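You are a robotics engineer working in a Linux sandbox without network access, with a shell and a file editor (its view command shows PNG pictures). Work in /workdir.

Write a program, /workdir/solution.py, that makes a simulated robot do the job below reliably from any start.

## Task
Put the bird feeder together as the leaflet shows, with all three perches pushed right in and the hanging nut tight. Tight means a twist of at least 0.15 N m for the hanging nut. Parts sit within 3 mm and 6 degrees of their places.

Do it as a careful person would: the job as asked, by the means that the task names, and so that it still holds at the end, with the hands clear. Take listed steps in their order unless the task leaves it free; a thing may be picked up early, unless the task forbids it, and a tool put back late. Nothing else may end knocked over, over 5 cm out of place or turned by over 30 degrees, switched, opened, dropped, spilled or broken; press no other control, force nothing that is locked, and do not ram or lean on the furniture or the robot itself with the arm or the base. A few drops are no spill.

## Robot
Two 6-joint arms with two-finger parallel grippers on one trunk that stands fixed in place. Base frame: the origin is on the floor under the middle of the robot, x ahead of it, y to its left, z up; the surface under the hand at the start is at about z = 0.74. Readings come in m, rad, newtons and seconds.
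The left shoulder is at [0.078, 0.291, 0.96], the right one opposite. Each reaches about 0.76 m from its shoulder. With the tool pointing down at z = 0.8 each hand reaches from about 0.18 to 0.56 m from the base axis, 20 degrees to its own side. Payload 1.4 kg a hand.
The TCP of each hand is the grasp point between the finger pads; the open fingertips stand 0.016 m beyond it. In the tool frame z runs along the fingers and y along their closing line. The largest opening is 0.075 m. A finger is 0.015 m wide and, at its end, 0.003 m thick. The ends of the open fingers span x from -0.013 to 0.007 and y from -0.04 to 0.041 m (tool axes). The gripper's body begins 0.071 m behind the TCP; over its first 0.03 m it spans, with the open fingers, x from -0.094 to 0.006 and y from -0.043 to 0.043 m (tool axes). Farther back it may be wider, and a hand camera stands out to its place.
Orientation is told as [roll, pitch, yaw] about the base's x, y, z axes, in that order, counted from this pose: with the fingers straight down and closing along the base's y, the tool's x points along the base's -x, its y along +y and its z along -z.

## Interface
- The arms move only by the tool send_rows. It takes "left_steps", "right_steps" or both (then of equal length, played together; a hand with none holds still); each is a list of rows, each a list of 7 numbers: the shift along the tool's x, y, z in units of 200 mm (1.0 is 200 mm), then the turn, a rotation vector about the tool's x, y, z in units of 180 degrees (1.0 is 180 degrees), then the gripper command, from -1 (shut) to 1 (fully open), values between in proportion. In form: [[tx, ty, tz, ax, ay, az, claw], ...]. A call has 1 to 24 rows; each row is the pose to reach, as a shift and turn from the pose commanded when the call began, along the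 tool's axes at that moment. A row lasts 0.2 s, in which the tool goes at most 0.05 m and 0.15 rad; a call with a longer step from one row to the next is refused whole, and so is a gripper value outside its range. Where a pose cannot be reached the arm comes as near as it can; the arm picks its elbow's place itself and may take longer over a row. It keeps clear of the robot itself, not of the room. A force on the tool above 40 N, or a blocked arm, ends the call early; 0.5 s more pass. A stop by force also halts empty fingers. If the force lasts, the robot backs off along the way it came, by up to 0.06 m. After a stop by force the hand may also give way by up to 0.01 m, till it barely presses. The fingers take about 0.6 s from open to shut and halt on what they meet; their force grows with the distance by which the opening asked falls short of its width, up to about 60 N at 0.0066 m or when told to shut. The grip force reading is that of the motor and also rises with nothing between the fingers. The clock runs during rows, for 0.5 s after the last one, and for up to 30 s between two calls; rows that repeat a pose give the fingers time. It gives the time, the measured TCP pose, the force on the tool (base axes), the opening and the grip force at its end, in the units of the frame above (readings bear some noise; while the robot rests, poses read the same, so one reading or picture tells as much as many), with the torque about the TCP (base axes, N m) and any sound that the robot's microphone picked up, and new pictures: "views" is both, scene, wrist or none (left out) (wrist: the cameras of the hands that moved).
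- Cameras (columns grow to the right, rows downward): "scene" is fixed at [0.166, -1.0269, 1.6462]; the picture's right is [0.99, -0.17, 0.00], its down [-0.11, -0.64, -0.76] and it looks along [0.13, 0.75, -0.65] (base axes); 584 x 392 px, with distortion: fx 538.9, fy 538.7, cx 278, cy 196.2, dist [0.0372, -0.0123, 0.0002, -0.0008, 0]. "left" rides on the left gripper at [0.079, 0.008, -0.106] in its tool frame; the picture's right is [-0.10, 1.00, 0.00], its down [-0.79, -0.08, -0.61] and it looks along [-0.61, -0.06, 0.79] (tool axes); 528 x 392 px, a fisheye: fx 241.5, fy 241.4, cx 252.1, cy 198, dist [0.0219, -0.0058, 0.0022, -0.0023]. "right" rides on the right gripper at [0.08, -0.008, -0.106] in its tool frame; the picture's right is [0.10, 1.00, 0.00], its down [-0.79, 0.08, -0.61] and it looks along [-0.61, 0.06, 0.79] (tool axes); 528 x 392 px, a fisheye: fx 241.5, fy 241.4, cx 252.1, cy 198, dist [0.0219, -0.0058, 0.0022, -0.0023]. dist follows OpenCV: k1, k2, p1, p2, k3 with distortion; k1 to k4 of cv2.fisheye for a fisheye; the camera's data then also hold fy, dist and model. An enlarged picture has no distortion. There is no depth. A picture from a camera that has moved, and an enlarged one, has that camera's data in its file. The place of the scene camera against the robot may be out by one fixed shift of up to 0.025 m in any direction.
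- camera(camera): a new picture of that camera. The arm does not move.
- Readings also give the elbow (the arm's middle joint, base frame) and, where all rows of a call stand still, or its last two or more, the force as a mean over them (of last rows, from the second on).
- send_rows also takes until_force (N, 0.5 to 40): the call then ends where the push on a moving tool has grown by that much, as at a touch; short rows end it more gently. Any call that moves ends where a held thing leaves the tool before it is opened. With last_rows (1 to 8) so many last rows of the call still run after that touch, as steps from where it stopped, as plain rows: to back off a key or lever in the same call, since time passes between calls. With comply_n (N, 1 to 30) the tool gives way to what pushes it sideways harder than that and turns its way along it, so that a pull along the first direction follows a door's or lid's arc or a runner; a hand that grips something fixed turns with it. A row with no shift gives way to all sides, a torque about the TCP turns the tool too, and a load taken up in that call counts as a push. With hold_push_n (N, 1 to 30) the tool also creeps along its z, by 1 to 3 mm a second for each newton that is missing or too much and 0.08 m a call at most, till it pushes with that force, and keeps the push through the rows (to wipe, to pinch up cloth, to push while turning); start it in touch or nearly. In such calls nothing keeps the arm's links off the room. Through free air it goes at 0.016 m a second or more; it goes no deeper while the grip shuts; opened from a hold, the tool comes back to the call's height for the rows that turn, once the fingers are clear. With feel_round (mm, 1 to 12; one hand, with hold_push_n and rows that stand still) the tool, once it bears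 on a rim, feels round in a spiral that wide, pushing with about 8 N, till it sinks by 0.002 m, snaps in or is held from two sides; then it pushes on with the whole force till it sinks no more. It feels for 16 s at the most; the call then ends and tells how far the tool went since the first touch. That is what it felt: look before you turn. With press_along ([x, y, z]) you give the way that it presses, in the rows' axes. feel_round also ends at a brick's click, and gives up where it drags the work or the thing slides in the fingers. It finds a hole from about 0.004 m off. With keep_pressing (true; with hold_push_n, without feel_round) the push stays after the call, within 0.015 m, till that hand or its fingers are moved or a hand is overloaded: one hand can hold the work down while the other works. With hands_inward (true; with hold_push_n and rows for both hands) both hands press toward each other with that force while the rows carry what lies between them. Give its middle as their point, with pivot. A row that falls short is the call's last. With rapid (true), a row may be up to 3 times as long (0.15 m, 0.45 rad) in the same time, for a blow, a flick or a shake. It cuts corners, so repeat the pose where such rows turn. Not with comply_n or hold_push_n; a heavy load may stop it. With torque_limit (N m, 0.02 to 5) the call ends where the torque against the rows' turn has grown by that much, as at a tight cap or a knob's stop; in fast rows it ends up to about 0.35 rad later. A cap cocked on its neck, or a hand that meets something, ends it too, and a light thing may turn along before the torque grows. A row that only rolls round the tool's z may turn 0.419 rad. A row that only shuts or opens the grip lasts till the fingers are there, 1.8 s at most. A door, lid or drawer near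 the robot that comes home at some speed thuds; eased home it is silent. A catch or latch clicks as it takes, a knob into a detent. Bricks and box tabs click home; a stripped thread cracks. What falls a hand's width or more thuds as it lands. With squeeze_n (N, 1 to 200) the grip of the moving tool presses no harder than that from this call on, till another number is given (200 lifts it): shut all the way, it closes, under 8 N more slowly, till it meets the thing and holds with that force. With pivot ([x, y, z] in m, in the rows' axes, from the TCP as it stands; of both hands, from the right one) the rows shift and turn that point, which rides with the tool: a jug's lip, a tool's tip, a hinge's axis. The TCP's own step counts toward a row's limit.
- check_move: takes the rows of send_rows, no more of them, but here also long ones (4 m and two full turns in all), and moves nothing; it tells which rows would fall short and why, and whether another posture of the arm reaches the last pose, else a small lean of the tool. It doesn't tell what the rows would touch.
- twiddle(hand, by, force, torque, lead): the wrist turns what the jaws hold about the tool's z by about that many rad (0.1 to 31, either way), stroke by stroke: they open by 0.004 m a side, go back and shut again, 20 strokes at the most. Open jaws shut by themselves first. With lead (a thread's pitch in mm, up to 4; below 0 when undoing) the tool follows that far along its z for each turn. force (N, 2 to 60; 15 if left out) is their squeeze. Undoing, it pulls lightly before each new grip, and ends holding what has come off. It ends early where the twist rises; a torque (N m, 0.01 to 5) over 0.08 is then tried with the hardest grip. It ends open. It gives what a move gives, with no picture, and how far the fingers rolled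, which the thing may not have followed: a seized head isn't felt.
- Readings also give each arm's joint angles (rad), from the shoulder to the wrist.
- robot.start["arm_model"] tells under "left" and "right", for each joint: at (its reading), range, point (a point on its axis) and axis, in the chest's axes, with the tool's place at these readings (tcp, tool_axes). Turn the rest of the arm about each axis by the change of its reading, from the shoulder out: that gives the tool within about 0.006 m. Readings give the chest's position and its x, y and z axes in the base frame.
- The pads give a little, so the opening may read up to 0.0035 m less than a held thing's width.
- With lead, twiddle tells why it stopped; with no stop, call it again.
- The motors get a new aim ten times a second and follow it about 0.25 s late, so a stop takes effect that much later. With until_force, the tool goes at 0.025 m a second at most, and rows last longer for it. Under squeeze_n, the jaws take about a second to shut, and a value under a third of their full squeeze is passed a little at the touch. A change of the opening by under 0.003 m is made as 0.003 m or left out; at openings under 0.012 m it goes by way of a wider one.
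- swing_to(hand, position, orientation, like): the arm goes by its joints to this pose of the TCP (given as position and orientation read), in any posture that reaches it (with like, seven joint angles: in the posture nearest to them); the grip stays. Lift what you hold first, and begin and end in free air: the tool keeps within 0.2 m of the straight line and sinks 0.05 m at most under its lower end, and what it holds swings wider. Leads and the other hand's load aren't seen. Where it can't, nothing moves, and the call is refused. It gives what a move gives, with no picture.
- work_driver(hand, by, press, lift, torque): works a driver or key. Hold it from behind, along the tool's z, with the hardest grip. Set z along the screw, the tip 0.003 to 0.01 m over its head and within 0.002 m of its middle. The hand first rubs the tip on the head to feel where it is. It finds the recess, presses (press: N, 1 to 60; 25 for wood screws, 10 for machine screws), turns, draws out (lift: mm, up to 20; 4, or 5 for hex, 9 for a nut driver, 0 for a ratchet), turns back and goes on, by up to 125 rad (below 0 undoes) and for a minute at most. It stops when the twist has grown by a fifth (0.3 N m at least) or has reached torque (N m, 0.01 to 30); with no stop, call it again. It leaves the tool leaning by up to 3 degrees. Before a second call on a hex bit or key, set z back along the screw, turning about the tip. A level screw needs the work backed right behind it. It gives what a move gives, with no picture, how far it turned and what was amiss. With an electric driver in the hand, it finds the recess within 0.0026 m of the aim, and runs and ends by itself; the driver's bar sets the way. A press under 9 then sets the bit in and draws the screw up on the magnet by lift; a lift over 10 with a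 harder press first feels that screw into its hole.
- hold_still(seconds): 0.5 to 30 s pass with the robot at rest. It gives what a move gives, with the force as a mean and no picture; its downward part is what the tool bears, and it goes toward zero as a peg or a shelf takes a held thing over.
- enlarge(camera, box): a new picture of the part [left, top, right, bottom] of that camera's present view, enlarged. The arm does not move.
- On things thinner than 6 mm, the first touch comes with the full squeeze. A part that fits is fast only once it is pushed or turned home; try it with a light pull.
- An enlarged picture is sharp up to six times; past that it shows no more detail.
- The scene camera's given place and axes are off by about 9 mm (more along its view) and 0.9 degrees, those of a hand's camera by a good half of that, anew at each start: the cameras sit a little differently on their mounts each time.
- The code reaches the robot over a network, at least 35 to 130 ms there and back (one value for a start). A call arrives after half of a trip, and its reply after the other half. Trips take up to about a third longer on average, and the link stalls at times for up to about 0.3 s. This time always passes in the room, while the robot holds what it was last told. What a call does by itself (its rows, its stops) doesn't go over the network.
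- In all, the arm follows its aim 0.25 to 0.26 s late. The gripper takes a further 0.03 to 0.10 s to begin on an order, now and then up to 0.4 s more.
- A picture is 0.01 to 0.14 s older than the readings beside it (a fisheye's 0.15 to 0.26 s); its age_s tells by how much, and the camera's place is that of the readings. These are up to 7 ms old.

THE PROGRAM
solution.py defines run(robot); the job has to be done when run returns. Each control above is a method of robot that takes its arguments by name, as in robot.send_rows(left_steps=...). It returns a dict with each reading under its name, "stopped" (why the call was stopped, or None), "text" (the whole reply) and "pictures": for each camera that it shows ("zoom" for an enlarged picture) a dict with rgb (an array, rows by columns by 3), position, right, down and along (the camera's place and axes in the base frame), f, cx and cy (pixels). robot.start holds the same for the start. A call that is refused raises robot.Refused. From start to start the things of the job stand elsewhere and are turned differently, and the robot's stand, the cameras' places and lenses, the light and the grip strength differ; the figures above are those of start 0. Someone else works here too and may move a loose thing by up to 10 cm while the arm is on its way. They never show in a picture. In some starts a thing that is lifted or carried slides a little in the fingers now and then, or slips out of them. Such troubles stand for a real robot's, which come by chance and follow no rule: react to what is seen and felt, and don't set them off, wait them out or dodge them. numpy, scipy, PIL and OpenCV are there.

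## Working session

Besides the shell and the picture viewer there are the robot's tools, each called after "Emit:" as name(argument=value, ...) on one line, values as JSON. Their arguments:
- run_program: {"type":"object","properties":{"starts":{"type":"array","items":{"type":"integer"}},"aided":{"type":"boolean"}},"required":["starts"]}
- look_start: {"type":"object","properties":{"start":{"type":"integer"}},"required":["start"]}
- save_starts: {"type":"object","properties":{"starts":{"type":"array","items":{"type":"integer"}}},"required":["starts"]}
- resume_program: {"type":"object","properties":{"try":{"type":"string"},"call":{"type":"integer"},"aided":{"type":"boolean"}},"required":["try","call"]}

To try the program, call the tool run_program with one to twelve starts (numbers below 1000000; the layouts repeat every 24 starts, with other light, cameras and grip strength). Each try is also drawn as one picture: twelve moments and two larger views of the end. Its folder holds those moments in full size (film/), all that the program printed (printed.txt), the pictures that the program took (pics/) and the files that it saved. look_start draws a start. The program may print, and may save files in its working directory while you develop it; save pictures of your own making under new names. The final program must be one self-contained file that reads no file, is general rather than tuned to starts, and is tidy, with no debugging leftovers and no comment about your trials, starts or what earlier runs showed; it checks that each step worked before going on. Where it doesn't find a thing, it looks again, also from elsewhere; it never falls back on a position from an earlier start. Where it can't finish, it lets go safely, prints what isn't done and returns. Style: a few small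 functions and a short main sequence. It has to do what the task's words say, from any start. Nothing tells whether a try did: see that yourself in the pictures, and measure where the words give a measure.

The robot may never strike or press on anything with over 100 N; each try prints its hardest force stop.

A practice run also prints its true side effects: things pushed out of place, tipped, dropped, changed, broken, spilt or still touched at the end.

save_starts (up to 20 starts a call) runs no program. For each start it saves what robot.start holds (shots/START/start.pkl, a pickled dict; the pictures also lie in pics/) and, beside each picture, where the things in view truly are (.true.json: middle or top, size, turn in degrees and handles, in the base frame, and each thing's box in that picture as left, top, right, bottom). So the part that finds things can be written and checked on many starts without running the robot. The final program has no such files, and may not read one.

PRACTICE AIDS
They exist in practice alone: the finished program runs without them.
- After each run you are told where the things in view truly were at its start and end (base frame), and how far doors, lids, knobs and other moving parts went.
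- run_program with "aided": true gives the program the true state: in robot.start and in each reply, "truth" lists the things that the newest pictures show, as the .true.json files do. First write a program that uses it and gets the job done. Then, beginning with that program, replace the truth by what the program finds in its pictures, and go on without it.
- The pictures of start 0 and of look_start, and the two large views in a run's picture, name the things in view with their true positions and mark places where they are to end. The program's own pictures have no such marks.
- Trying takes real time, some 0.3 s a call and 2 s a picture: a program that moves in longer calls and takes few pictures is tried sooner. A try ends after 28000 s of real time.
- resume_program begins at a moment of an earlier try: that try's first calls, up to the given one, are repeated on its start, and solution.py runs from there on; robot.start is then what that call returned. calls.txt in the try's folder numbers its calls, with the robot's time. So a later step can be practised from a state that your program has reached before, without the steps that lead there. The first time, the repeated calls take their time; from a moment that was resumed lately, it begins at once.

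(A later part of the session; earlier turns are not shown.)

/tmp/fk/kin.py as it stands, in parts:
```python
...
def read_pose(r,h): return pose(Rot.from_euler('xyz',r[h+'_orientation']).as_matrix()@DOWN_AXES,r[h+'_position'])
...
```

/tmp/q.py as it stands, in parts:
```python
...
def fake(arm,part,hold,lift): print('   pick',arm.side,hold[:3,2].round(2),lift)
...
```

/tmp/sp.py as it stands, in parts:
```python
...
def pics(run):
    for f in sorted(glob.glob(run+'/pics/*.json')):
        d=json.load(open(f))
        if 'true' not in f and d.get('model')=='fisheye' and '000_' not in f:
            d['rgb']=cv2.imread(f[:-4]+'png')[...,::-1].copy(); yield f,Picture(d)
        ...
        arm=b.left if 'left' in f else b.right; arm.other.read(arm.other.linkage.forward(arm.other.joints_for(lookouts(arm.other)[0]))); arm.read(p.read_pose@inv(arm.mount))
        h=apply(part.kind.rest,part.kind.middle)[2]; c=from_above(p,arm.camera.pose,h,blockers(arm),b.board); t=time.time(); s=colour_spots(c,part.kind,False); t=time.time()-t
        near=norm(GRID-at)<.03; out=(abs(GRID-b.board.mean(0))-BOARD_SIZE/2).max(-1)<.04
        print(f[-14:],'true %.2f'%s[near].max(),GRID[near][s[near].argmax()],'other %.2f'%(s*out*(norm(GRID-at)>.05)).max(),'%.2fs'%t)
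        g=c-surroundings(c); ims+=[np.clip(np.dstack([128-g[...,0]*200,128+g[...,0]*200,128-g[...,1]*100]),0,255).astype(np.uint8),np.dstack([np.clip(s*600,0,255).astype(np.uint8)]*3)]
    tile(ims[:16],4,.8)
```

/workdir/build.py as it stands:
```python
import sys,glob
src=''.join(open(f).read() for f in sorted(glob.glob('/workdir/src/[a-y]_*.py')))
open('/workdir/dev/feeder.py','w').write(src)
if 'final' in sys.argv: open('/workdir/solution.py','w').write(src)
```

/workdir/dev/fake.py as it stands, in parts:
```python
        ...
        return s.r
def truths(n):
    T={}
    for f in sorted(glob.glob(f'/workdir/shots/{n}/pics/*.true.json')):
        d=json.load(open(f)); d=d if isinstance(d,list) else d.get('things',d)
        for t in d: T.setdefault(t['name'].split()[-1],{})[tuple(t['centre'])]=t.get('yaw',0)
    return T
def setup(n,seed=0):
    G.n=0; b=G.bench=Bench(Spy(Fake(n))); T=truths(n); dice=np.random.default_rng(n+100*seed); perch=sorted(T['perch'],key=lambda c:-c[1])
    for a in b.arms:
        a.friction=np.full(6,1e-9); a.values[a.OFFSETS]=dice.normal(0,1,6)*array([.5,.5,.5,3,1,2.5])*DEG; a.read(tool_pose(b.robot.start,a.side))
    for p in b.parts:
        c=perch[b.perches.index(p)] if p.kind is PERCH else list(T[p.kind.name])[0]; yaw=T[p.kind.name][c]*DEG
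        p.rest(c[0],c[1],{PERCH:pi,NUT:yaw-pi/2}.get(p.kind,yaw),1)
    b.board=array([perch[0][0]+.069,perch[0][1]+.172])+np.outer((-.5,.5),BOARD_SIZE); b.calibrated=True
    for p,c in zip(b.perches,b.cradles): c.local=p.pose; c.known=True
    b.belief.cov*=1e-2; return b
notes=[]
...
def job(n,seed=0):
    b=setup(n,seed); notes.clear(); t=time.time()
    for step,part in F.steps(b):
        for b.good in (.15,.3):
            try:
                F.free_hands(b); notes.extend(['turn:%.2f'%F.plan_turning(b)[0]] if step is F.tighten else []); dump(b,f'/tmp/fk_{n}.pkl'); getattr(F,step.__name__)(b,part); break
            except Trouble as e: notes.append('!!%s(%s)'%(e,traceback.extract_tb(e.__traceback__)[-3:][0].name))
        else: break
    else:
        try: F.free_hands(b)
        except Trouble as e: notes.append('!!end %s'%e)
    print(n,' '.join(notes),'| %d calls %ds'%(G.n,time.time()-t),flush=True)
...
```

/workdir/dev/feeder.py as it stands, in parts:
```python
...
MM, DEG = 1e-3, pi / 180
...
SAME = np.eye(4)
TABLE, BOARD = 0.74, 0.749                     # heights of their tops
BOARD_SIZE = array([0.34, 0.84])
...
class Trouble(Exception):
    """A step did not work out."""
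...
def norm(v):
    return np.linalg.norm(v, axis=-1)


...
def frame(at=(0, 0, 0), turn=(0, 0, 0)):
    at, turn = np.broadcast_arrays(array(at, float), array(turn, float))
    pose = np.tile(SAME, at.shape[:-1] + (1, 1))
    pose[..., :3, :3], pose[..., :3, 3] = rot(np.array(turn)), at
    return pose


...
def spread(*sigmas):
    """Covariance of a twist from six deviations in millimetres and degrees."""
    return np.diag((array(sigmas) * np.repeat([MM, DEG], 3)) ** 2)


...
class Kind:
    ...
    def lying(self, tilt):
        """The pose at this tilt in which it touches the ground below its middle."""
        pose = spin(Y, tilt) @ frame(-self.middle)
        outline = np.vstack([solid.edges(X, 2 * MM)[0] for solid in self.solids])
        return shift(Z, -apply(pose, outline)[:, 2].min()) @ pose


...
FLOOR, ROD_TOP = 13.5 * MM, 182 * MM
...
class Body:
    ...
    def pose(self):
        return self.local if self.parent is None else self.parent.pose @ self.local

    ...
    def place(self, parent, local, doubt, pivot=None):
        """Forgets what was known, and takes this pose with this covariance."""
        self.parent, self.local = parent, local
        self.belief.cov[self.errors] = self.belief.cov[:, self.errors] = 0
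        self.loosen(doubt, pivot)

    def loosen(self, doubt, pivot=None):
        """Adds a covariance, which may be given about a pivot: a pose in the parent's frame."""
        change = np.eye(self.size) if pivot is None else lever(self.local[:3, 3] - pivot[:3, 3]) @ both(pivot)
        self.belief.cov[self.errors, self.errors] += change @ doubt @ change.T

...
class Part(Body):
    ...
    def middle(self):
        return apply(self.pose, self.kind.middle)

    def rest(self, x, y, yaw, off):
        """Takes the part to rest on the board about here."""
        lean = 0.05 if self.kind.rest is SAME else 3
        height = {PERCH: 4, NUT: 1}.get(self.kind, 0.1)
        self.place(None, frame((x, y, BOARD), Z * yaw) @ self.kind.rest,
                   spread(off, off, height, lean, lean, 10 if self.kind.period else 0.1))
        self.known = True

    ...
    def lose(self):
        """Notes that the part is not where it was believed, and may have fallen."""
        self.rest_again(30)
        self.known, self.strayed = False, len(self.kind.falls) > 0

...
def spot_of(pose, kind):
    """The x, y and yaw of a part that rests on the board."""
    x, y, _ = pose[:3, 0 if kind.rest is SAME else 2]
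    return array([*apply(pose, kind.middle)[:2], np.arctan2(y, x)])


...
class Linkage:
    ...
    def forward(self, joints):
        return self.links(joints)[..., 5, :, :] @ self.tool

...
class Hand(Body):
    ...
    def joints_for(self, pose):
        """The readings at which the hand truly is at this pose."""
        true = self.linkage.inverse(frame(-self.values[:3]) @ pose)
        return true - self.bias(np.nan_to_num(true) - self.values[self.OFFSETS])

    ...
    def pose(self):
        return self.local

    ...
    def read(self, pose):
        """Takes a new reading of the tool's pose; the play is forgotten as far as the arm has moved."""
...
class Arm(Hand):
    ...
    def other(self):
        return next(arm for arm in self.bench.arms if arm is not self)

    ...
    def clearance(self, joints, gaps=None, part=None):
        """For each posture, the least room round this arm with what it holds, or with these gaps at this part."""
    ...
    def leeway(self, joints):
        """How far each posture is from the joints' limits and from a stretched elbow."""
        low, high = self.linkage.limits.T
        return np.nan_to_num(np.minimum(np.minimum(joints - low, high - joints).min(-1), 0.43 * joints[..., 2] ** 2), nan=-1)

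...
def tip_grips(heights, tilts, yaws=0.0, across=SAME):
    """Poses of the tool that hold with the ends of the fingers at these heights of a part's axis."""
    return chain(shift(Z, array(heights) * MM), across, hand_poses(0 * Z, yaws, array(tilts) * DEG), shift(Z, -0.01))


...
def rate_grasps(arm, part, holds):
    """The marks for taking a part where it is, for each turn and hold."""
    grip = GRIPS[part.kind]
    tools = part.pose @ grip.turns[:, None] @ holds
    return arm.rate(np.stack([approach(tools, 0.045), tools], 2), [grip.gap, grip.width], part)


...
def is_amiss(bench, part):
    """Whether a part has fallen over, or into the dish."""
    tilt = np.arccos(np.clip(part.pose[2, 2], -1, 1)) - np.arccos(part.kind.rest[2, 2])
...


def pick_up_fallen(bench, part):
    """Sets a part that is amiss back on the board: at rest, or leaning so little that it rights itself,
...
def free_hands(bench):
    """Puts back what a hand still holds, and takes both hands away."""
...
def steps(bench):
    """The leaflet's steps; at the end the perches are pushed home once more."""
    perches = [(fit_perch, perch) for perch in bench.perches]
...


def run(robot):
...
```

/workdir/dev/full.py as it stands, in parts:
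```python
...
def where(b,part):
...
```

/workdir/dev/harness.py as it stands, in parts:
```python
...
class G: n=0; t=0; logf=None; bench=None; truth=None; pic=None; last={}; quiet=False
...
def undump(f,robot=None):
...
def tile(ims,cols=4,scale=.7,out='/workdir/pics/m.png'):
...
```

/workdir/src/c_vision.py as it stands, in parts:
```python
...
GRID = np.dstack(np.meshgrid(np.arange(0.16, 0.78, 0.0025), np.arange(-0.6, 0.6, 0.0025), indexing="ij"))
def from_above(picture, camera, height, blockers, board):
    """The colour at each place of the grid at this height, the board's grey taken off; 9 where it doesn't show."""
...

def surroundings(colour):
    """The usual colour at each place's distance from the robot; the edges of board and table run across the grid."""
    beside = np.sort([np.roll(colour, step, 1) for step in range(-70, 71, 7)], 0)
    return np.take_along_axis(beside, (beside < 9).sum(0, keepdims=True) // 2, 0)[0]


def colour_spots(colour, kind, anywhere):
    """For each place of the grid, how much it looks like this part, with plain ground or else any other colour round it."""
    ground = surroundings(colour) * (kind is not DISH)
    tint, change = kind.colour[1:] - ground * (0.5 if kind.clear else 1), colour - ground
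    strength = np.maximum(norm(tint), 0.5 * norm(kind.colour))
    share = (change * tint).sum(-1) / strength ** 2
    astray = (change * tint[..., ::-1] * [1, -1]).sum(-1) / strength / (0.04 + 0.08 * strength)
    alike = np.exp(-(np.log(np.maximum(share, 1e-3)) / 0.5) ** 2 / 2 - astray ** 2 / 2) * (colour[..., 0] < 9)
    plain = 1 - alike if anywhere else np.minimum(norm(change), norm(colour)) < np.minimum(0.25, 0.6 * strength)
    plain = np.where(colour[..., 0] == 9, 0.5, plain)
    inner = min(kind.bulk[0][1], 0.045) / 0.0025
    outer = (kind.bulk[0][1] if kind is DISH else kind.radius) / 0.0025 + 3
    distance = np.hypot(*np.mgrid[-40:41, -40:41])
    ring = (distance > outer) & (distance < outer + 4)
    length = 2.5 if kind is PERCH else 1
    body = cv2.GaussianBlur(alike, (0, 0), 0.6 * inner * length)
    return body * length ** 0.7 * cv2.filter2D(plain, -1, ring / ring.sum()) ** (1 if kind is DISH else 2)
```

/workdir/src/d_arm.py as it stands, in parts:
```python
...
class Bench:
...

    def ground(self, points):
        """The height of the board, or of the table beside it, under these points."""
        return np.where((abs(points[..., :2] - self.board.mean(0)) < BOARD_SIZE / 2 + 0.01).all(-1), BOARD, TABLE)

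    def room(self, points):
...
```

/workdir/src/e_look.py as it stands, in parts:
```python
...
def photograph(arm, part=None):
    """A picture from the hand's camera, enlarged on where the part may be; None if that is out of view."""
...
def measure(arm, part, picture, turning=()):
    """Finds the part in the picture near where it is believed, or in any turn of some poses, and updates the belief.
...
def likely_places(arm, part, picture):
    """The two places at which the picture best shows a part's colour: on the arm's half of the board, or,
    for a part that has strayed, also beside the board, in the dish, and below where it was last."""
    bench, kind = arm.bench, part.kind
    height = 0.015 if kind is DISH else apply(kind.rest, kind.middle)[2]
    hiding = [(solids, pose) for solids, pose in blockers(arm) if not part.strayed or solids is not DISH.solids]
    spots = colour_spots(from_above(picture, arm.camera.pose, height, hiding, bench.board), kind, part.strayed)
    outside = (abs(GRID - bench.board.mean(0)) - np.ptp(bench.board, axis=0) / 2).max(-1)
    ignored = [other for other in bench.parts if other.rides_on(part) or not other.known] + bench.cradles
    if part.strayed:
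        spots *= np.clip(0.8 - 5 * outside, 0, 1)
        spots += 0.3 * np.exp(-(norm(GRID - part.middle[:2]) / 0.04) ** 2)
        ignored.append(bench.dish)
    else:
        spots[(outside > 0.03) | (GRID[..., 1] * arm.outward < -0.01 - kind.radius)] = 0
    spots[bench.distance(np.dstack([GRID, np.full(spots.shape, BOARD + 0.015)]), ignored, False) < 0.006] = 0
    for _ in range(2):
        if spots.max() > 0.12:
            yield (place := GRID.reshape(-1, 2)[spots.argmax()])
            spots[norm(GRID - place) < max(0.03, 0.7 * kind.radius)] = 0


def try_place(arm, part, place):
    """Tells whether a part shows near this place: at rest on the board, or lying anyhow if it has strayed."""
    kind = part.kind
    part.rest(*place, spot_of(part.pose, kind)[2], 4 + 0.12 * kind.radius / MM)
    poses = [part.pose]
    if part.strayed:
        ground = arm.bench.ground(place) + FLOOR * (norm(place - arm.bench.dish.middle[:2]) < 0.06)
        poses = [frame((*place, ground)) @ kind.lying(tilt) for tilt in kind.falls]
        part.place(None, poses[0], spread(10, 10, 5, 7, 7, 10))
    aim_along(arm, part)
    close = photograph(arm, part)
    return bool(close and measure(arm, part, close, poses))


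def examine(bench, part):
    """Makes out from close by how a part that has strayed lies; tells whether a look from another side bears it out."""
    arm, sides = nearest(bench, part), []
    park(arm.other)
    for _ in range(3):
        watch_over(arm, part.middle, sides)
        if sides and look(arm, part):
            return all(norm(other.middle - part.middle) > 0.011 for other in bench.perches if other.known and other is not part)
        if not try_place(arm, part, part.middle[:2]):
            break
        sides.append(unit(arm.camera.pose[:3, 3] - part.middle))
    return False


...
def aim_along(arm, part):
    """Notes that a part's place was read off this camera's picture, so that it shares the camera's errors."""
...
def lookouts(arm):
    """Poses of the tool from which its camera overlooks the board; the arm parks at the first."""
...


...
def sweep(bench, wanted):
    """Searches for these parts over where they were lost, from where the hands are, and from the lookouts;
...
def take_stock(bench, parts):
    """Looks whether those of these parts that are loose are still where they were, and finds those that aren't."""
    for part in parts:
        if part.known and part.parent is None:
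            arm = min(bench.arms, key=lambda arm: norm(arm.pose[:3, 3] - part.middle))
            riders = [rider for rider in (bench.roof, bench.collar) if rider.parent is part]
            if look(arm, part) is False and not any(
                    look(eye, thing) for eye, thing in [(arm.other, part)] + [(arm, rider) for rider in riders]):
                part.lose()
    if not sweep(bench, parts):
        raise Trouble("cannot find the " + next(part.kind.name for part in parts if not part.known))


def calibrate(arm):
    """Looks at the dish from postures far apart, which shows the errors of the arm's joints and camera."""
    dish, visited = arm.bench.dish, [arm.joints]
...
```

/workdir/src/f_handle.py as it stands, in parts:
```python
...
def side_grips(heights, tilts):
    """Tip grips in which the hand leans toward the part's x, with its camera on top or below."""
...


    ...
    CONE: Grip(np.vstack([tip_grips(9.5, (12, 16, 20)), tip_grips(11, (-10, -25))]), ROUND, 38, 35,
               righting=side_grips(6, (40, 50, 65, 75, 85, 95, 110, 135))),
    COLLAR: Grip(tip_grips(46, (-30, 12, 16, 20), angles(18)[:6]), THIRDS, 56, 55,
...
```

View /workdir/pics/m.png

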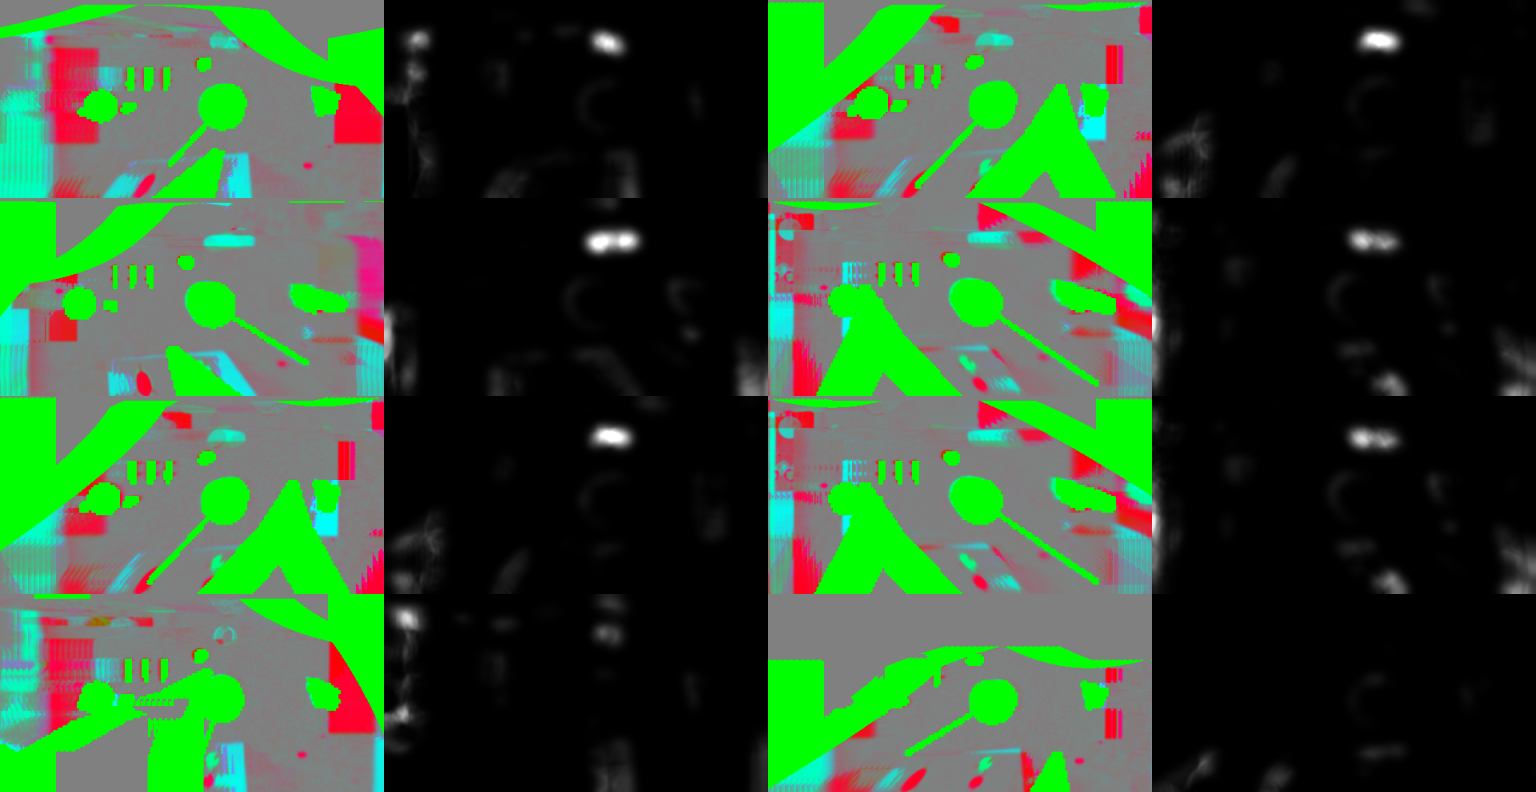

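```bash
cd /workdir; python3 - <<'E'
import sys; sys.path.insert(0,'dev'); from ed import *
sub('c_vision.py','''def surroundings(colour):
    """The usual colour at each place's distance from the robot; the edges of board and table run across the grid."""
    beside = np.sort([np.roll(colour, step, 1) for step in range(-70, 71, 7)], 0)
    return np.take_along_axis(beside, (beside < 9).sum(0, keepdims=True) // 2, 0)[0]


def colour_spots(colour, kind, anywhere):
''','''def surroundings(colour, board):
    """For each place of the grid, the usual colour to its left and right, the way that board and table run."""
    colour = np.where(abs(GRID[..., 1:] - board[:, 1].mean()) < BOARD_SIZE[1] / 2 - 0.06, colour, 9)
    beside = np.sort([np.roll(colour, step, 1) for step in range(-90, 91, 7)], 0)
    return np.take_along_axis(beside, (beside < 9).sum(0, keepdims=True) // 2, 0)[0] * (beside[0] < 9)


def colour_spots(colour, board, kind, anywhere):
''','ground = surroundings(colour) *','ground = surroundings(colour, board) *')
sub('e_look.py','''    spots = colour_spots(from_above(picture, arm.camera.pose, height, hiding, bench.board), kind, part.strayed)
    outside = (abs(GRID - bench.board.mean(0)) - np.ptp(bench.board, axis=0) / 2).max(-1)
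''','''    spots = colour_spots(from_above(picture, arm.camera.pose, height, hiding, bench.board), bench.board, kind, part.strayed)
    outside = bench.outside(GRID)
''','spots[(outside > 0.03) |','spots[(outside > 0.05) |')
cut('e_look.py','def try_place(','def examine(','''def try_place(arm, part, place):
    """Tells whether a part shows near this place: at rest on the board, astride its edge, or anyhow if it has strayed."""
    bench, kind = arm.bench, part.kind
    part.rest(*place, spot_of(part.pose, kind)[2], 4 + 0.12 * kind.radius / MM)
    poses = [part.pose]
    if part.strayed:
        ground = bench.ground(place) + FLOOR * (norm(place - bench.dish.middle[:2]) < 0.06)
        poses = [frame((*place, ground)) @ kind.lying(tilt) for tilt in kind.falls]
        part.place(None, poses[0], spread(10, 10, 5, 7, 7, 10))
    if kind.rest is SAME and abs(bench.outside(place)) < 0.02 + 0.3 * kind.radius:
        poses.append(frame((*place, TABLE)) @ kind.lying(0.75 * (BOARD - TABLE) / kind.bulk[0][1]))
        part.loosen(spread(3, 3, 1.5, 3, 3, 0))
    aim_along(arm, part)
    close = photograph(arm, part)
    seen = bool(close and measure(arm, part, close, poses))
    part.strayed |= seen and len(poses) > 1 and bench.outside(part.middle) > -0.012
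    return seen


''')
sub('d_arm.py','''    def ground(self, points):
        """The height of the board, or of the table beside it, under these points."""
        return np.where((abs(points[..., :2] - self.board.mean(0)) < BOARD_SIZE / 2 + 0.01).all(-1), BOARD, TABLE)
''','''    def outside(self, points):
        """How far points are beyond the board's edge."""
        return (abs(points[..., :2] - self.board.mean(0)) - np.ptp(self.board, axis=0) / 2).max(-1)

    def ground(self, points):
        """The height of the board, or of the table beside it, under these points."""
        return np.interp(self.outside(points), (-0.005, 0.012), (BOARD, TABLE))
''')
sub('e_look.py','''    if not sweep(bench, parts):
        raise Trouble("cannot find the " + next(part.kind.name for part in parts if not part.known))
''','''    if not sweep(bench, parts):
        missing = [part for part in parts if not part.known]
        for part in missing:
            part.lose()
        raise Trouble("cannot find the " + missing[0].kind.name)
''')
E
python3 build.py; sed -i 's/colour_spots(c,/colour_spots(c,b.board,/; s/surroundings(c)/surroundings(c,b.board)/' /tmp/sp.py; python3 /tmp/sp.py 070 s0 tube "(0.29,0.114)" 1 9; echo collar;  python3 /tmp/sp.py 070 s0 collar "(0.475,0.429)" 1 9; echo roof; python3 /tmp/sp.py 070 s0 roof "(0.51,-0.358)" 1 9; echo nut; python3 /tmp/sp.py 070 s0 nut "(0.515,-0.254)" 1 14; grep -n "def outline_board" -A8 src/e_look.py | head -12
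```

```text
/035_left.json true 0.43 [0.29 0.1 ] other 0.25 0.11s
/037_left.json true 0.62 [0.28 0.11] other 0.30 0.11s
061_right.json true 0.43 [0.29 0.09] other 0.48 0.11s
064_right.json true 0.24 [0.3  0.13] other 0.32 0.11s
/067_left.json true 0.62 [0.28 0.11] other 0.29 0.11s
080_right.json true 0.24 [0.3  0.13] other 0.31 0.11s
/089_left.json true 0.15 [0.28 0.08] other 0.10 0.21s
/094_left.json true 0.00 [0.32 0.13] other 0.07 0.10s
collar
/035_left.json true 0.36 [0.48 0.4 ] other 0.20 0.22s
/037_left.json true 0.37 [0.48 0.41] other 0.18 0.11s
061_right.json true 0.05 [0.48 0.4 ] other 0.36 0.11s
064_right.json true 0.01 [0.48 0.4 ] other 0.32 0.10s
/067_left.json true 0.36 [0.48 0.41] other 0.17 0.10s
080_right.json true 0.01 [0.48 0.4 ] other 0.33 0.11s
/089_left.json true 0.33 [0.48 0.4 ] other 0.31 0.10s
/094_left.json true 0.35 [0.48 0.4 ] other 0.14 0.10s
roof
/035_left.json true 0.13 [ 0.51 -0.33] other 0.15 0.28s
/037_left.json true 0.08 [ 0.5  -0.33] other 0.12 0.11s
061_right.json true 0.23 [ 0.51 -0.33] other 0.17 0.11s
064_right.json true 0.12 [ 0.5  -0.34] other 0.10 0.11s
/067_left.json true 0.09 [ 0.5  -0.33] other 0.13 0.11s
080_right.json true 0.11 [ 0.5  -0.34] other 0.09 0.11s
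/089_left.json true 0.11 [ 0.5  -0.34] other 0.10 0.11s
/094_left.json true 0.00 [ 0.54 -0.35] other 0.04 0.11s
nut
/035_left.json true 0.56 [ 0.52 -0.25] other 0.16 0.29s
/037_left.json true 0.47 [ 0.51 -0.24] other 0.15 0.15s
061_right.json true 0.74 [ 0.52 -0.25] other 0.22 0.10s
064_right.json true 0.01 [ 0.5  -0.25] other 0.20 0.11s
/067_left.json true 0.48 [ 0.51 -0.24] other 0.15 0.12s
080_right.json true 0.01 [ 0.5  -0.25] other 0.20 0.10s
/089_left.json true 0.30 [ 0.51 -0.25] other 0.16 0.10s
/094_left.json true 0.37 [ 0.52 -0.24] other 0.19 0.10s
/099_left.json true 0.52 [ 0.52 -0.26] other 0.15 0.10s
/103_left.json true 0.49 [ 0.51 -0.24] other 0.15 0.11s
108_right.json true 0.69 [ 0.52 -0.25] other 0.21 0.11s
113_right.json true 0.61 [ 0.52 -0.25] other 0.23 0.10s
115_right.json true 0.71 [ 0.52 -0.25] other 0.22 0.10s
295:def outline_board(bench, greys):
296-    """Puts the board where these maps from above are grey, with other colours round it."""
297-    size = (BOARD_SIZE / 0.0025).astype(int)
298-    kernel = np.pad(np.ones(size), 12, constant_values=-2)
299-    score = cv2.filter2D(np.sign(np.sum(greys, 0)).astype(np.float32), -1, kernel, borderType=cv2.BORDER_CONSTANT)
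300-    bench.board = GRID.reshape(-1, 2)[score.argmax()] + np.outer((-0.5, 0.5), BOARD_SIZE)
301-
302-
303-def survey(bench):
```

```bash
cd /workdir; python3 - <<'E'
import sys; sys.path.insert(0,'dev'); from ed import *
sub('c_vision.py','''    plain = 1 - alike if anywhere else np.minimum(norm(change), norm(colour)) < np.minimum(0.25, 0.6 * strength)
    plain = np.where(colour[..., 0] == 9, 0.5, plain)
''','''    plain = np.where(colour[..., 0] == 9, 0.5, np.where(mottled, 1 - alike, norm(colour) < np.minimum(0.25, 0.6 * strength)))
''','''def colour_spots(colour, board, kind, anywhere):
    """For each place of the grid, how much it looks like this part, with plain ground or else any other colour round it."""''',
'''def colour_spots(colour, board, kind, mottled):
    """For each place of the grid, how much it looks like this part with grey round it; on mottled places, any colour."""''')
sub('e_look.py','''    spots = colour_spots(from_above(picture, arm.camera.pose, height, hiding, bench.board), bench.board, kind, part.strayed)
    outside = bench.outside(GRID)
''','''    colour, outside = from_above(picture, arm.camera.pose, height, hiding, bench.board), bench.outside(GRID)
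    spots = colour_spots(colour, bench.board, kind, part.strayed | (outside > -0.015))
''')
E
python3 build.py; cat > /tmp/sp2.py <<'E'
import sys; sys.path.insert(0,'/tmp')
from sp import *
for r in sys.argv[1:]:
    run=glob.glob('/workdir/runs/%s*'%r)[0]; b,n,_=undump(run+'/ck_s0.pkl')
    if r=='070': b.tube.rest(.29,.114,0,1); n=125
    at={p:p.middle for p in b.parts}; res={}
    for p in b.parts[1:]: p.known=p.strayed=False
    for f,pic in pics(run):
        if not 30<int(f.split('/')[-1][:3])<n+10: continue
        arm=b.left if 'left' in f else b.right; arm.other.read(arm.other.linkage.forward(arm.other.joints_for(lookouts(arm.other)[0]))); arm.read(pic.read_pose@inv(arm.mount))
        for p in b.parts[1:6]+[b.nut]:
            if at[p][1]*arm.outward<-.02: continue
            L=list(likely_places(arm,p,pic)); d=[min(norm(x-at[q][:2]) for q in b.parts if q.kind is p.kind) for x in L]
            res.setdefault(p.kind.name,[]).append('/'.join('%d'%(1e3*x) for x in d) or '-')
    print(r); [print('  ',k,' '.join(v)) for k,v in res.items()]
E
python3 /tmp/sp2.py 070 057 065 066
```

```text
070
   collar 5/32 4/31 4/32 6/41 7/28 5/33 1/36 4/31 8/27 7/28
   cone 5 8 7/298 13/43 7/37 11/41 6 7 4 7 6/294 13/297 8/295 13/16 7 13/16 6 11
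   tube 14/48 9/28 9/28 33 - 19/53 9/28 9/28 33 -
   roof 10/32 14/30 12/32 18/28 8/41 13/31 8/48 8/48
   perch 4/5 2/4 2/4 5/5 2/11 5/5 2/27 2/27
   nut 10/165 233/156 231/156 7/157 7/165 12/161 235/156 233/156Traceback (most recent call last):
  File "/tmp/sp2.py", line 10, in <module>
    arm=b.left if 'left' in f else b.right; arm.other.read(arm.other.linkage.forward(arm.other.joints_for(lookouts(arm.other)[0]))); arm.read(pic.read_pose@inv(arm.mount))
                                                                                                          ~~~~~~~~^^^^^^^^^^^
  File "/workdir/dev/feeder.py", line 1233, in lookouts
    return [hand_poses((x, arm.outward * y, z), arm.outward * yaw, tilt)[0] for x, y, z, yaw, tilt in (
                           ^^^^^^^^^^^
AttributeError: 'Arm' object has no attribute 'outward'
```

```bash
cd /workdir; python3 /tmp/sp2.py 065 066 2>&1 | tail -20 | cut -c1-200; cat > /tmp/tp.py <<'E'
import sys; sys.path.insert(0,'/tmp')
from sp import *
# try_place on the wide pictures themselves (no enlargement)
run=glob.glob('/workdir/runs/070*')[0]; ims=[]
for f,pic in list(pics(run))[1:12]:
    b,n,_=undump(run+'/ck_s0.pkl'); p=b.tube; p.known=p.strayed=False
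    arm=b.left if 'left' in f else b.right; arm.other.read(arm.other.linkage.forward(arm.other.joints_for(lookouts(arm.other)[0]))); arm.read(pic.read_pose@inv(arm.mount))
    F.photograph=lambda *a:pic
    for x in list(likely_places(arm,p,pic))[:1]:
        ok=try_place(arm,p,x); print(f[-14:],x,ok,p.strayed,(p.middle*1e3).round(),p.pose[:3,2]); ims.append(G.im)
tile(ims,4,.7)
E
python3 /tmp/tp.py
```

```text
065
   collar 10/24 5/40 5/40
   cone - 5/295 5/295
   tube - 14/21 14/21
   roof 16/33 25/58
   perch 18/251 5/24
   nut 219/300 9/287
066
   collar 6/29 2/37 3/37
   cone 5/456 9 11/501 14/503 8/37
   tube 10/25 - -
   roof 18/55 241/201
   perch 6/23 3/6
   nut 4/113 2/181
   0    0.0 see L tube ok agree 0.72 chi 0.7 size 50 vs 0.56 [ 1.8  8.5 -0.5  0.1  0.   0. ] 0.8s
/035_left.json [0.29 0.1 ] True True [294. 108. 788.] [-0.24 -0.    0.97]
   0    0.0 see L tube ok agree 0.76 chi 2.3 size 42 vs 0.58 [10.7  6.3  0.4  2.8  0.5  0. ] 0.8s
/037_left.json [0.28 0.11] True True [294. 112. 788.] [-0.23 -0.    0.97]
   0    0.0 see R tube ok agree 0.64 chi 18.5 size 39 vs 0.43 [-5.4 43.1  1.2 -2.5 -0.2 -0. ] 0.7s
061_right.json [0.3  0.06] True True [294. 105. 789.] [-0.25  0.04  0.97]
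   0    0.0 see R tube ok agree 0.75 chi 13.9 size 39 vs 0.39 [ 0.7 36.8  1.6 -2.2 -0.5  0. ] 0.7s
064_right.json [0.29 0.06] True True [290.  98. 789.] [-0.25  0.04  0.97]
   0    0.0 see L tube ok agree 0.76 chi 2.6 size 42 vs 0.55 [11.   6.8  0.4  3.1  0.3  0. ] 1.1s
/067_left.json [0.28 0.11] True True [294. 112. 788.] [-0.23 -0.01  0.97]
   0    0.0 see R tube ok agree 0.76 chi 14.2 size 39 vs 0.45 [ 0.5 37.6  1.7 -1.7 -0.1  0. ] 0.8s
080_right.json [0.29 0.06] True True [290.  99. 789.] [-0.24  0.03  0.97]
   0    0.0 see L tube ok agree 0.77 chi 6.7 size 41 vs 0.55 [11.1 24.6 -0.4 -0.3  0.6  0. ] 0.8s
/089_left.json [0.28 0.08] True True [291. 107. 788.] [-0.23  0.    0.97]
   0    0.0 see L tube ok agree 0.73 chi 2.6 size 51 vs 0.54 [ 6.  13.2 -0.7  2.2 -0.5  0. ] 1.1s
/099_left.json [0.29 0.09] True True [293. 107. 787.] [-0.25  0.01  0.97]
   0    0.0 see L tube ok agree 0.71 chi 2.8 size 42 vs 0.51 [10.9  8.4 -0.1  3.1  0.3  0. ] 0.8s
/103_left.json [0.28 0.1 ] True True [294. 111. 788.] [-0.23 -0.01  0.97]
   0    0.0 see R tube ok agree 0.78 chi 21.1 size 34 vs 0.31 [ 1.8 46.6  1.6 -2.   0.3  0. ] 0.7s
108_right.json [0.29 0.06] True True [292. 108. 789.] [-0.24  0.03  0.97]
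```

View /workdir/pics/m.png

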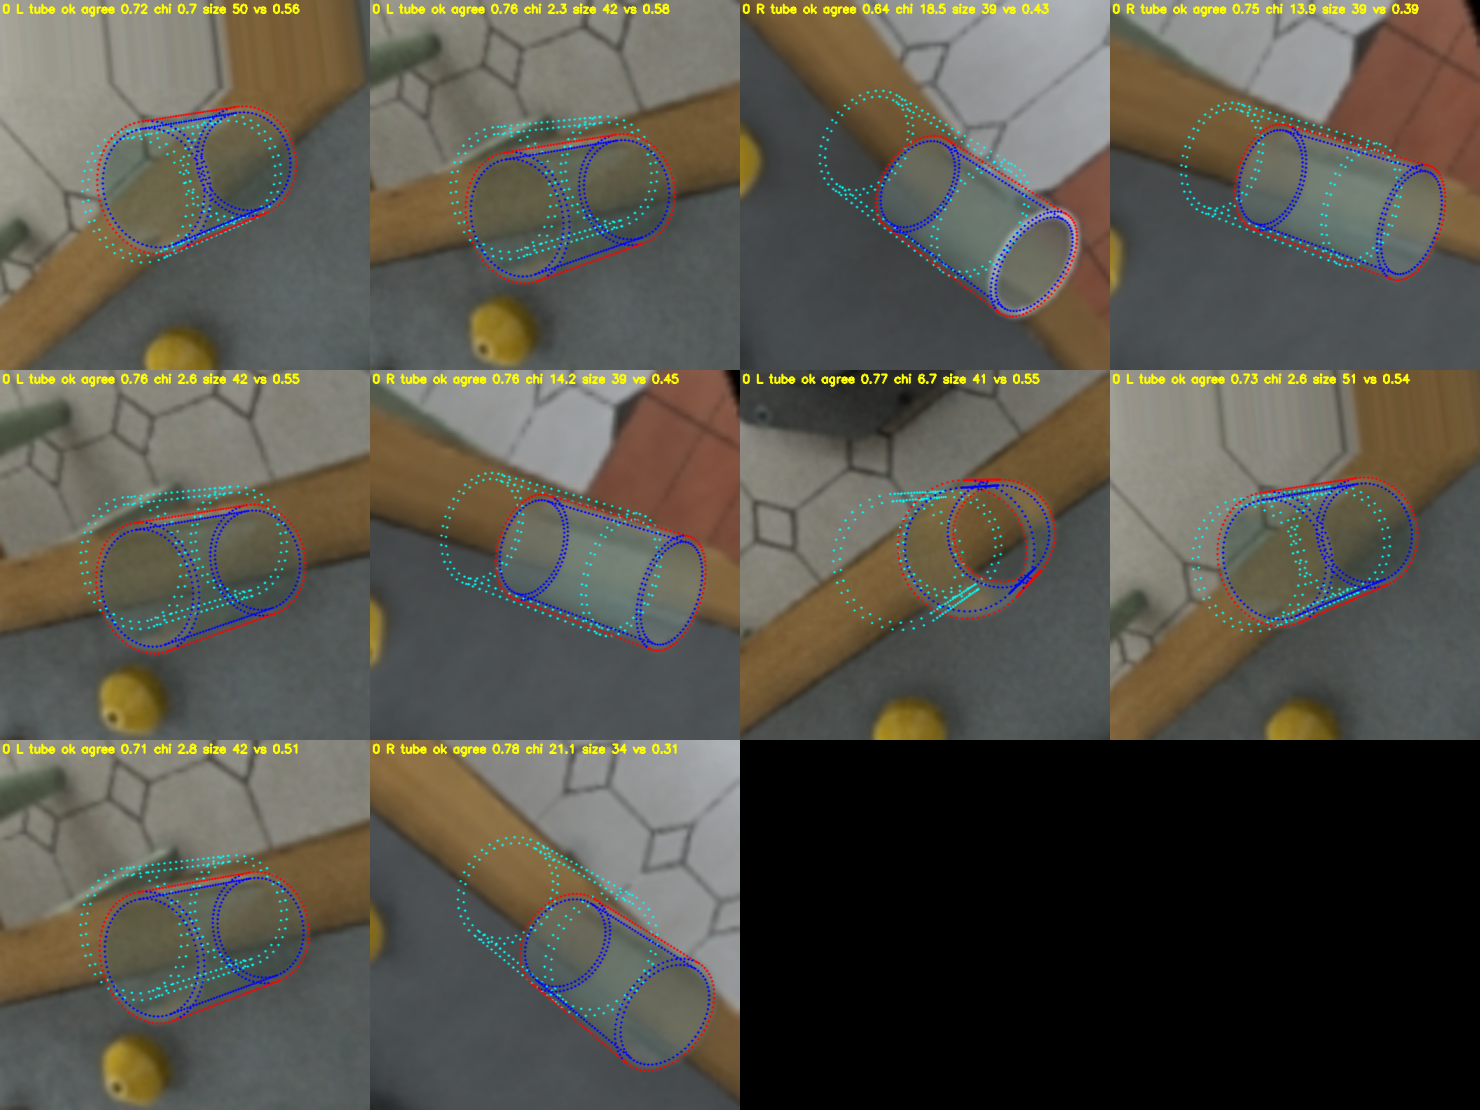

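```bash
cd /workdir; python3 - <<'E'
s=open('dev/fake.py').read()
s=s.replace("[tuple(t['centre'])]=t.get('yaw',0)","[tuple(t['centre'])]=t.get('yaw',0); TILT[t['name'].split()[-1]]=t.get('tilt',0)")
s=s.replace("def truths(n):","TILT={}\ndef truths(n):")
s=s.replace("    for p,c in zip(b.perches,b.cradles)","""    for p in b.parts:
        if p.kind.rest is SAME and TILT[p.kind.name]>3:
            m=p.middle; p.local=frame((*m[:2],TABLE),Z*(pi if m[0]<b.board.mean(0)[0] else 0))@p.kind.lying(TILT[p.kind.name]*DEG); p.strayed=True
    for p,c in zip(b.perches,b.cradles)""")
s=s.replace("F.free_hands(b); notes.extend(","F.free_hands(b); [F.pick_up_fallen(b,p) for p in b.parts*3 if is_amiss(b,p)]; notes.extend(")
s=s.replace("    for step,part in F.steps(b):","    for step,part in F.steps(b)[:int(os.environ.get('STEPS',12))]:")
open('dev/fake.py','w').write(s)
E
cd dev; (STEPS=7 timeout 560 python3 fake.py 14 19 > /tmp/f1.txt 2>&1 &) ; STEPS=1 timeout 560 python3 fake.py 11 12 22 35 36 46 2>&1 | cut -c1-400 | tail -20; cut -c1-400 /tmp/f1.txt | tail
```

```text
11 !!cannot pick up the fallen cone(job) !!cannot pick up the fallen cone(job) | 2 calls 1s
12 [cone>0.25,-0.06] con:R0.41 | 36 calls 6s
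22 [cone>0.29,0.09] con:R0.38 | 40 calls 5s
11 !!cannot pick up the fallen cone(job) !!cannot pick up the fallen cone(job) | 2 calls 1s
12 [cone>0.25,-0.06] con:R0.41 | 43 calls 6s
22 [cone>0.29,0.09] con:R0.40 | 41 calls 5s
```

```bash
cd /workdir/dev; cat > /tmp/t.py <<'E'
import sys; sys.path.insert(0,'/workdir/dev')
from fake import *
for n,sd in ((11,0),(12,0),(22,0)):
  b=setup(n,sd); F.free_hands(b); p=b.cone; print(n,p.middle,p.pose[:3,2],b.board.tolist())
  g=GRIPS[CONE]
  tl=(-40,-25,-10,0,12,20,30,40,50); 
  for h in (7,9.5,12):
    holds=tip_grips(h,tl)
    for arm in b.arms:
        tools=p.pose@g.turns[:,None]@holds; J=arm.joints_for(tools.reshape(-1,4,4)); lw=arm.leeway(J).reshape(18,-1); cl=arm.clearance(np.nan_to_num(J),[g.gap,g.width],p).reshape(18,-1)
        if lw.max()>0: print(h,arm.side,'mark',rate_grasps(arm,p,holds).max(0),'leeway',lw.max(0),'clear',(np.where(lw>.04,cl,-.099).max(0)*1e3).round())
E
python3 /tmp/t.py; cut -c1-400 /tmp/f1.txt
```

```text
11 [0.21 0.18 0.76] [-0.34  0.    0.94] [[0.216, -0.319], [0.556, 0.521]]
7 left mark [0. 0. 0. 0. 0. 0. 0. 0. 0.] leeway [0.17 0.17 0.15 0.32 0.54 0.68 0.84 0.83 0.81] clear [-20. -20. -20. -20. -15.  -9.   1.   2.   0.]
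7 right mark [0. 0. 0. 0. 0. 0. 0. 0. 0.] leeway [1.18 1.12 0.56 0.47 0.51 0.56 0.56 0.48 0.37] clear [-15. -20. -21. -27. -20.  -9.   1.   1.   0.]
9.5 left mark [0.   0.   0.   0.   0.   0.   0.47 0.56 0.44] leeway [0.16 0.17 0.15 0.32 0.54 0.68 0.84 0.82 0.8 ] clear [-20. -20. -20. -20. -16.  -7.   4.   4.   3.]
9.5 right mark [0.   0.   0.   0.   0.   0.   0.4  0.44 0.44] leeway [1.18 1.12 0.56 0.47 0.51 0.56 0.56 0.49 0.38] clear [-15. -20. -22. -27. -18.  -7.   4.   3.   3.]
12 left mark [0.   0.   0.   0.   0.   0.   0.69 0.77 0.7 ] leeway [0.15 0.17 0.15 0.32 0.54 0.68 0.83 0.82 0.8 ] clear [-20. -20. -20. -20. -16.  -4.   6.   7.   6.]
12 right mark [0.   0.   0.   0.   0.   0.   0.56 0.7  0.7 ] leeway [1.18 1.12 0.56 0.47 0.5  0.55 0.57 0.49 0.38] clear [-15. -20. -24. -27. -16.  -4.   6.   6.   6.]
12 [ 0.21 -0.15  0.76] [-0.41  0.    0.91] [[0.22, -0.46299999999999997], [0.56, 0.377]]
7 left mark [0.   0.   0.   0.   0.   0.   0.   0.47 0.46] leeway [1.13 1.29 0.83 0.72 0.62 0.54 0.6  0.66 0.64] clear [-13. -20. -20. -27. -26. -14.  -2.   4.   3.]
7 right mark [0.   0.   0.   0.   0.   0.   0.   0.53 0.52] leeway [0.12 0.22 0.21 0.38 0.61 0.75 0.9  0.84 0.82] clear [-20. -20. -20. -23. -20. -14.  -2.   4.   4.]
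9.5 left mark [0.   0.   0.   0.   0.   0.   0.   0.72 0.69] leeway [1.13 1.29 0.83 0.72 0.62 0.55 0.6  0.65 0.65] clear [-13. -20. -20. -26. -24. -11.   1.   6.   6.]
9.5 right mark [0.   0.   0.   0.   0.   0.   0.   0.75 0.75] leeway [0.13 0.22 0.21 0.39 0.61 0.75 0.89 0.84 0.81] clear [-18. -20. -20. -20. -20. -11.   1.   7.   7.]
12 left mark [0.   0.   0.   0.   0.   0.   0.2  0.85 0.83] leeway [1.13 1.29 0.83 0.72 0.62 0.55 0.6  0.65 0.65] clear [-13. -20. -20. -27. -21.  -9.   3.   9.   8.]
12 right mark [0.  0.  0.  0.  0.  0.  0.2 0.9 0.9] leeway [0.13 0.22 0.21 0.39 0.61 0.75 0.89 0.83 0.81] clear [-16. -20. -20. -20. -20.  -9.   3.  10.  10.]
22 [0.21 0.01 0.76] [-0.44  0.    0.9 ] [[0.22, -0.513], [0.56, 0.32699999999999996]]
7 left mark [0.   0.   0.   0.   0.   0.   0.   0.49 0.48] leeway [0.59 0.67 0.76 0.96 0.98 0.98 0.88 0.9  0.94] clear [-15. -20. -20. -24. -22. -15.  -4.   4.   4.]
7 right mark [0.   0.   0.   0.   0.   0.   0.   0.52 0.22] leeway [0.6  0.74 0.89 1.08 1.01 0.95 0.87 0.96 0.91] clear [-19. -20. -20. -24. -22. -15.  -4.   4.   4.]
9.5 left mark [0.   0.   0.   0.   0.   0.   0.   0.73 0.71] leeway [0.59 0.66 0.76 0.96 0.98 0.98 0.88 0.9  0.93] clear [-13. -20. -20. -22. -20. -14.  -1.   7.   6.]
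9.5 right mark [0.   0.   0.   0.   0.   0.   0.   0.74 0.59] leeway [0.6  0.74 0.89 1.07 1.01 0.95 0.87 0.96 0.91] clear [-17. -20. -20. -22. -20. -14.  -1.   7.   6.]
12 left mark [0.   0.   0.   0.   0.   0.   0.   0.86 0.84] leeway [0.59 0.65 0.76 0.96 0.97 0.98 0.87 0.89 0.93] clear [-13. -20. -20. -20. -20. -12.   1.   9.   8.]
12 right mark [0.   0.   0.   0.   0.   0.   0.   0.9  0.76] leeway [0.6  0.74 0.89 1.06 1.01 0.94 0.87 0.96 0.91] clear [-15. -20. -20. -20. -20. -12.   1.  10.   8.]
```

```bash
cd /workdir; python3 - <<'E'
import sys; sys.path.insert(0,'dev'); from ed import *
sub('f_handle.py','righting=side_grips(6, (40, 50, 65, 75, 85, 95, 110, 135))),','righting=side_grips((6, 10), (30, 40, 50, 65, 75, 85, 95, 110, 135))),')
E
python3 build.py; cd dev; STEPS=1 timeout 560 python3 fake.py 11 12 22 35 59 83 2>&1 | cut -c1-400 | tail -20; cut -c1-400 /tmp/f1.txt | tail
```

```text
11 [cone>0.24,0.23] con:L0.32 | 46 calls 11s
12 [cone>0.25,-0.06] con:R0.41 | 36 calls 6s
22 [cone>0.25,0.23] con:L0.30 | 42 calls 5s
11 [cone>0.24,0.23] con:L0.39 | 42 calls 6s
11 [cone>0.24,0.23] con:L0.36 | 48 calls 10s
11 [cone>0.24,0.23] con:L0.38 | 47 calls 11s
14 [tube>0.36,0.09] con:L0.15 [dish>0.48,0.26] col:L0.45 per:L0.45 per:R0.31 [dish>0.44,0.18] per:R0.45 tub:L1.00 [dish>0.39,0.19] roo:R0.69 | 238 calls 46s
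```

```bash
cd /workdir; sleep 30; cut -c1-400 /tmp/f1.txt | tail -3; ps aux | grep fake | head -3 | cut -c1-150
```

```text
14 [tube>0.36,0.09] con:L0.15 [dish>0.48,0.26] col:L0.45 per:L0.45 per:R0.31 [dish>0.44,0.18] per:R0.45 tub:L1.00 [dish>0.39,0.19] roo:R0.69 | 238 calls 46s
19 con:L0.23 [dish>0.47,0.25] col:L0.59 per:L0.42 per:L0.29 [dish>0.45,-0.01] per:R0.45 tub:L1.00 [dish>0.33,0.10] roo:R0.69(23s) | 208 calls 54s
agent    12511  0.0  0.0   4320  2676 ?        S    23:03   0:00 grep fake
```

Emit:
run_program(starts=[38], aided=true)

```text
start 38: the program ran to its end; ended at 1561 s after 876 calls; force stops 0; side effects: none; picture: runs/071_start38/film.png
truly, at the start (base frame, m): feeder dish middle [0.511, 0.084, 0.84], turned 113.0 degrees; seed cone middle [0.372, 0.009, 0.762], turned -27.0 degrees; port collar middle [0.484, 0.429, 0.778], turned -168.0 degrees; perch middle [0.421, -0.115, 0.763], turned -90.0 degrees; perch middle [0.421, -0.175, 0.763], turned -90.0 degrees; perch middle [0.421, -0.235, 0.763], turned -90.0 degrees; seed tube middle [0.301, 0.114, 0.788], turned -61.0 degrees; feeder roof middle [0.524, -0.358, 0.765], turned -94.0 degrees; hanging nut middle [0.526, -0.254, 0.758], turned 16.0 degrees; bird feeder parts board middle [0.49, 0.055, 0.751], turned -90.0 degrees; coffee bean beaker middle [0.49, -0.7, 0.92], turned 90.0 degrees; sponge middle [0.635, -0.605, 0.896]
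truly, at the end (base frame, m): feeder dish middle [0.347, 0.11, 0.84], turned 14.0 degrees; port collar middle [0.339, 0.112, 0.792], turned -106.0 degrees; perch middle [0.397, 0.157, 0.784], turned 134.0 degrees; perch middle [0.28, 0.13, 0.784], turned -108.0 degrees; perch middle [0.364, 0.038, 0.782], turned 6.0 degrees; seed tube middle [0.347, 0.11, 0.855], turned -94.0 degrees; feeder roof middle [0.347, 0.11, 0.905], turned -87.0 degrees; hanging nut middle [0.347, 0.11, 0.949], turned -92.0 degrees; bird feeder parts board middle [0.49, 0.055, 0.751], turned -90.0 degrees; coffee bean beaker middle [0.49, -0.7, 0.92], turned 90.0 degrees; sponge middle [0.635, -0.605, 0.896]
225 trouble: the cone slipped out
305 trouble: the collar slipped out
439 trouble: a move was refused: row 1 steps farther than a row can; nothing moved
531 trouble: the perch slipped out
610 trouble: the tube slipped out
720 trouble: a move was refused: row 1 steps farther than a row can; nothing moved
817 trouble: the nut slipped out
```

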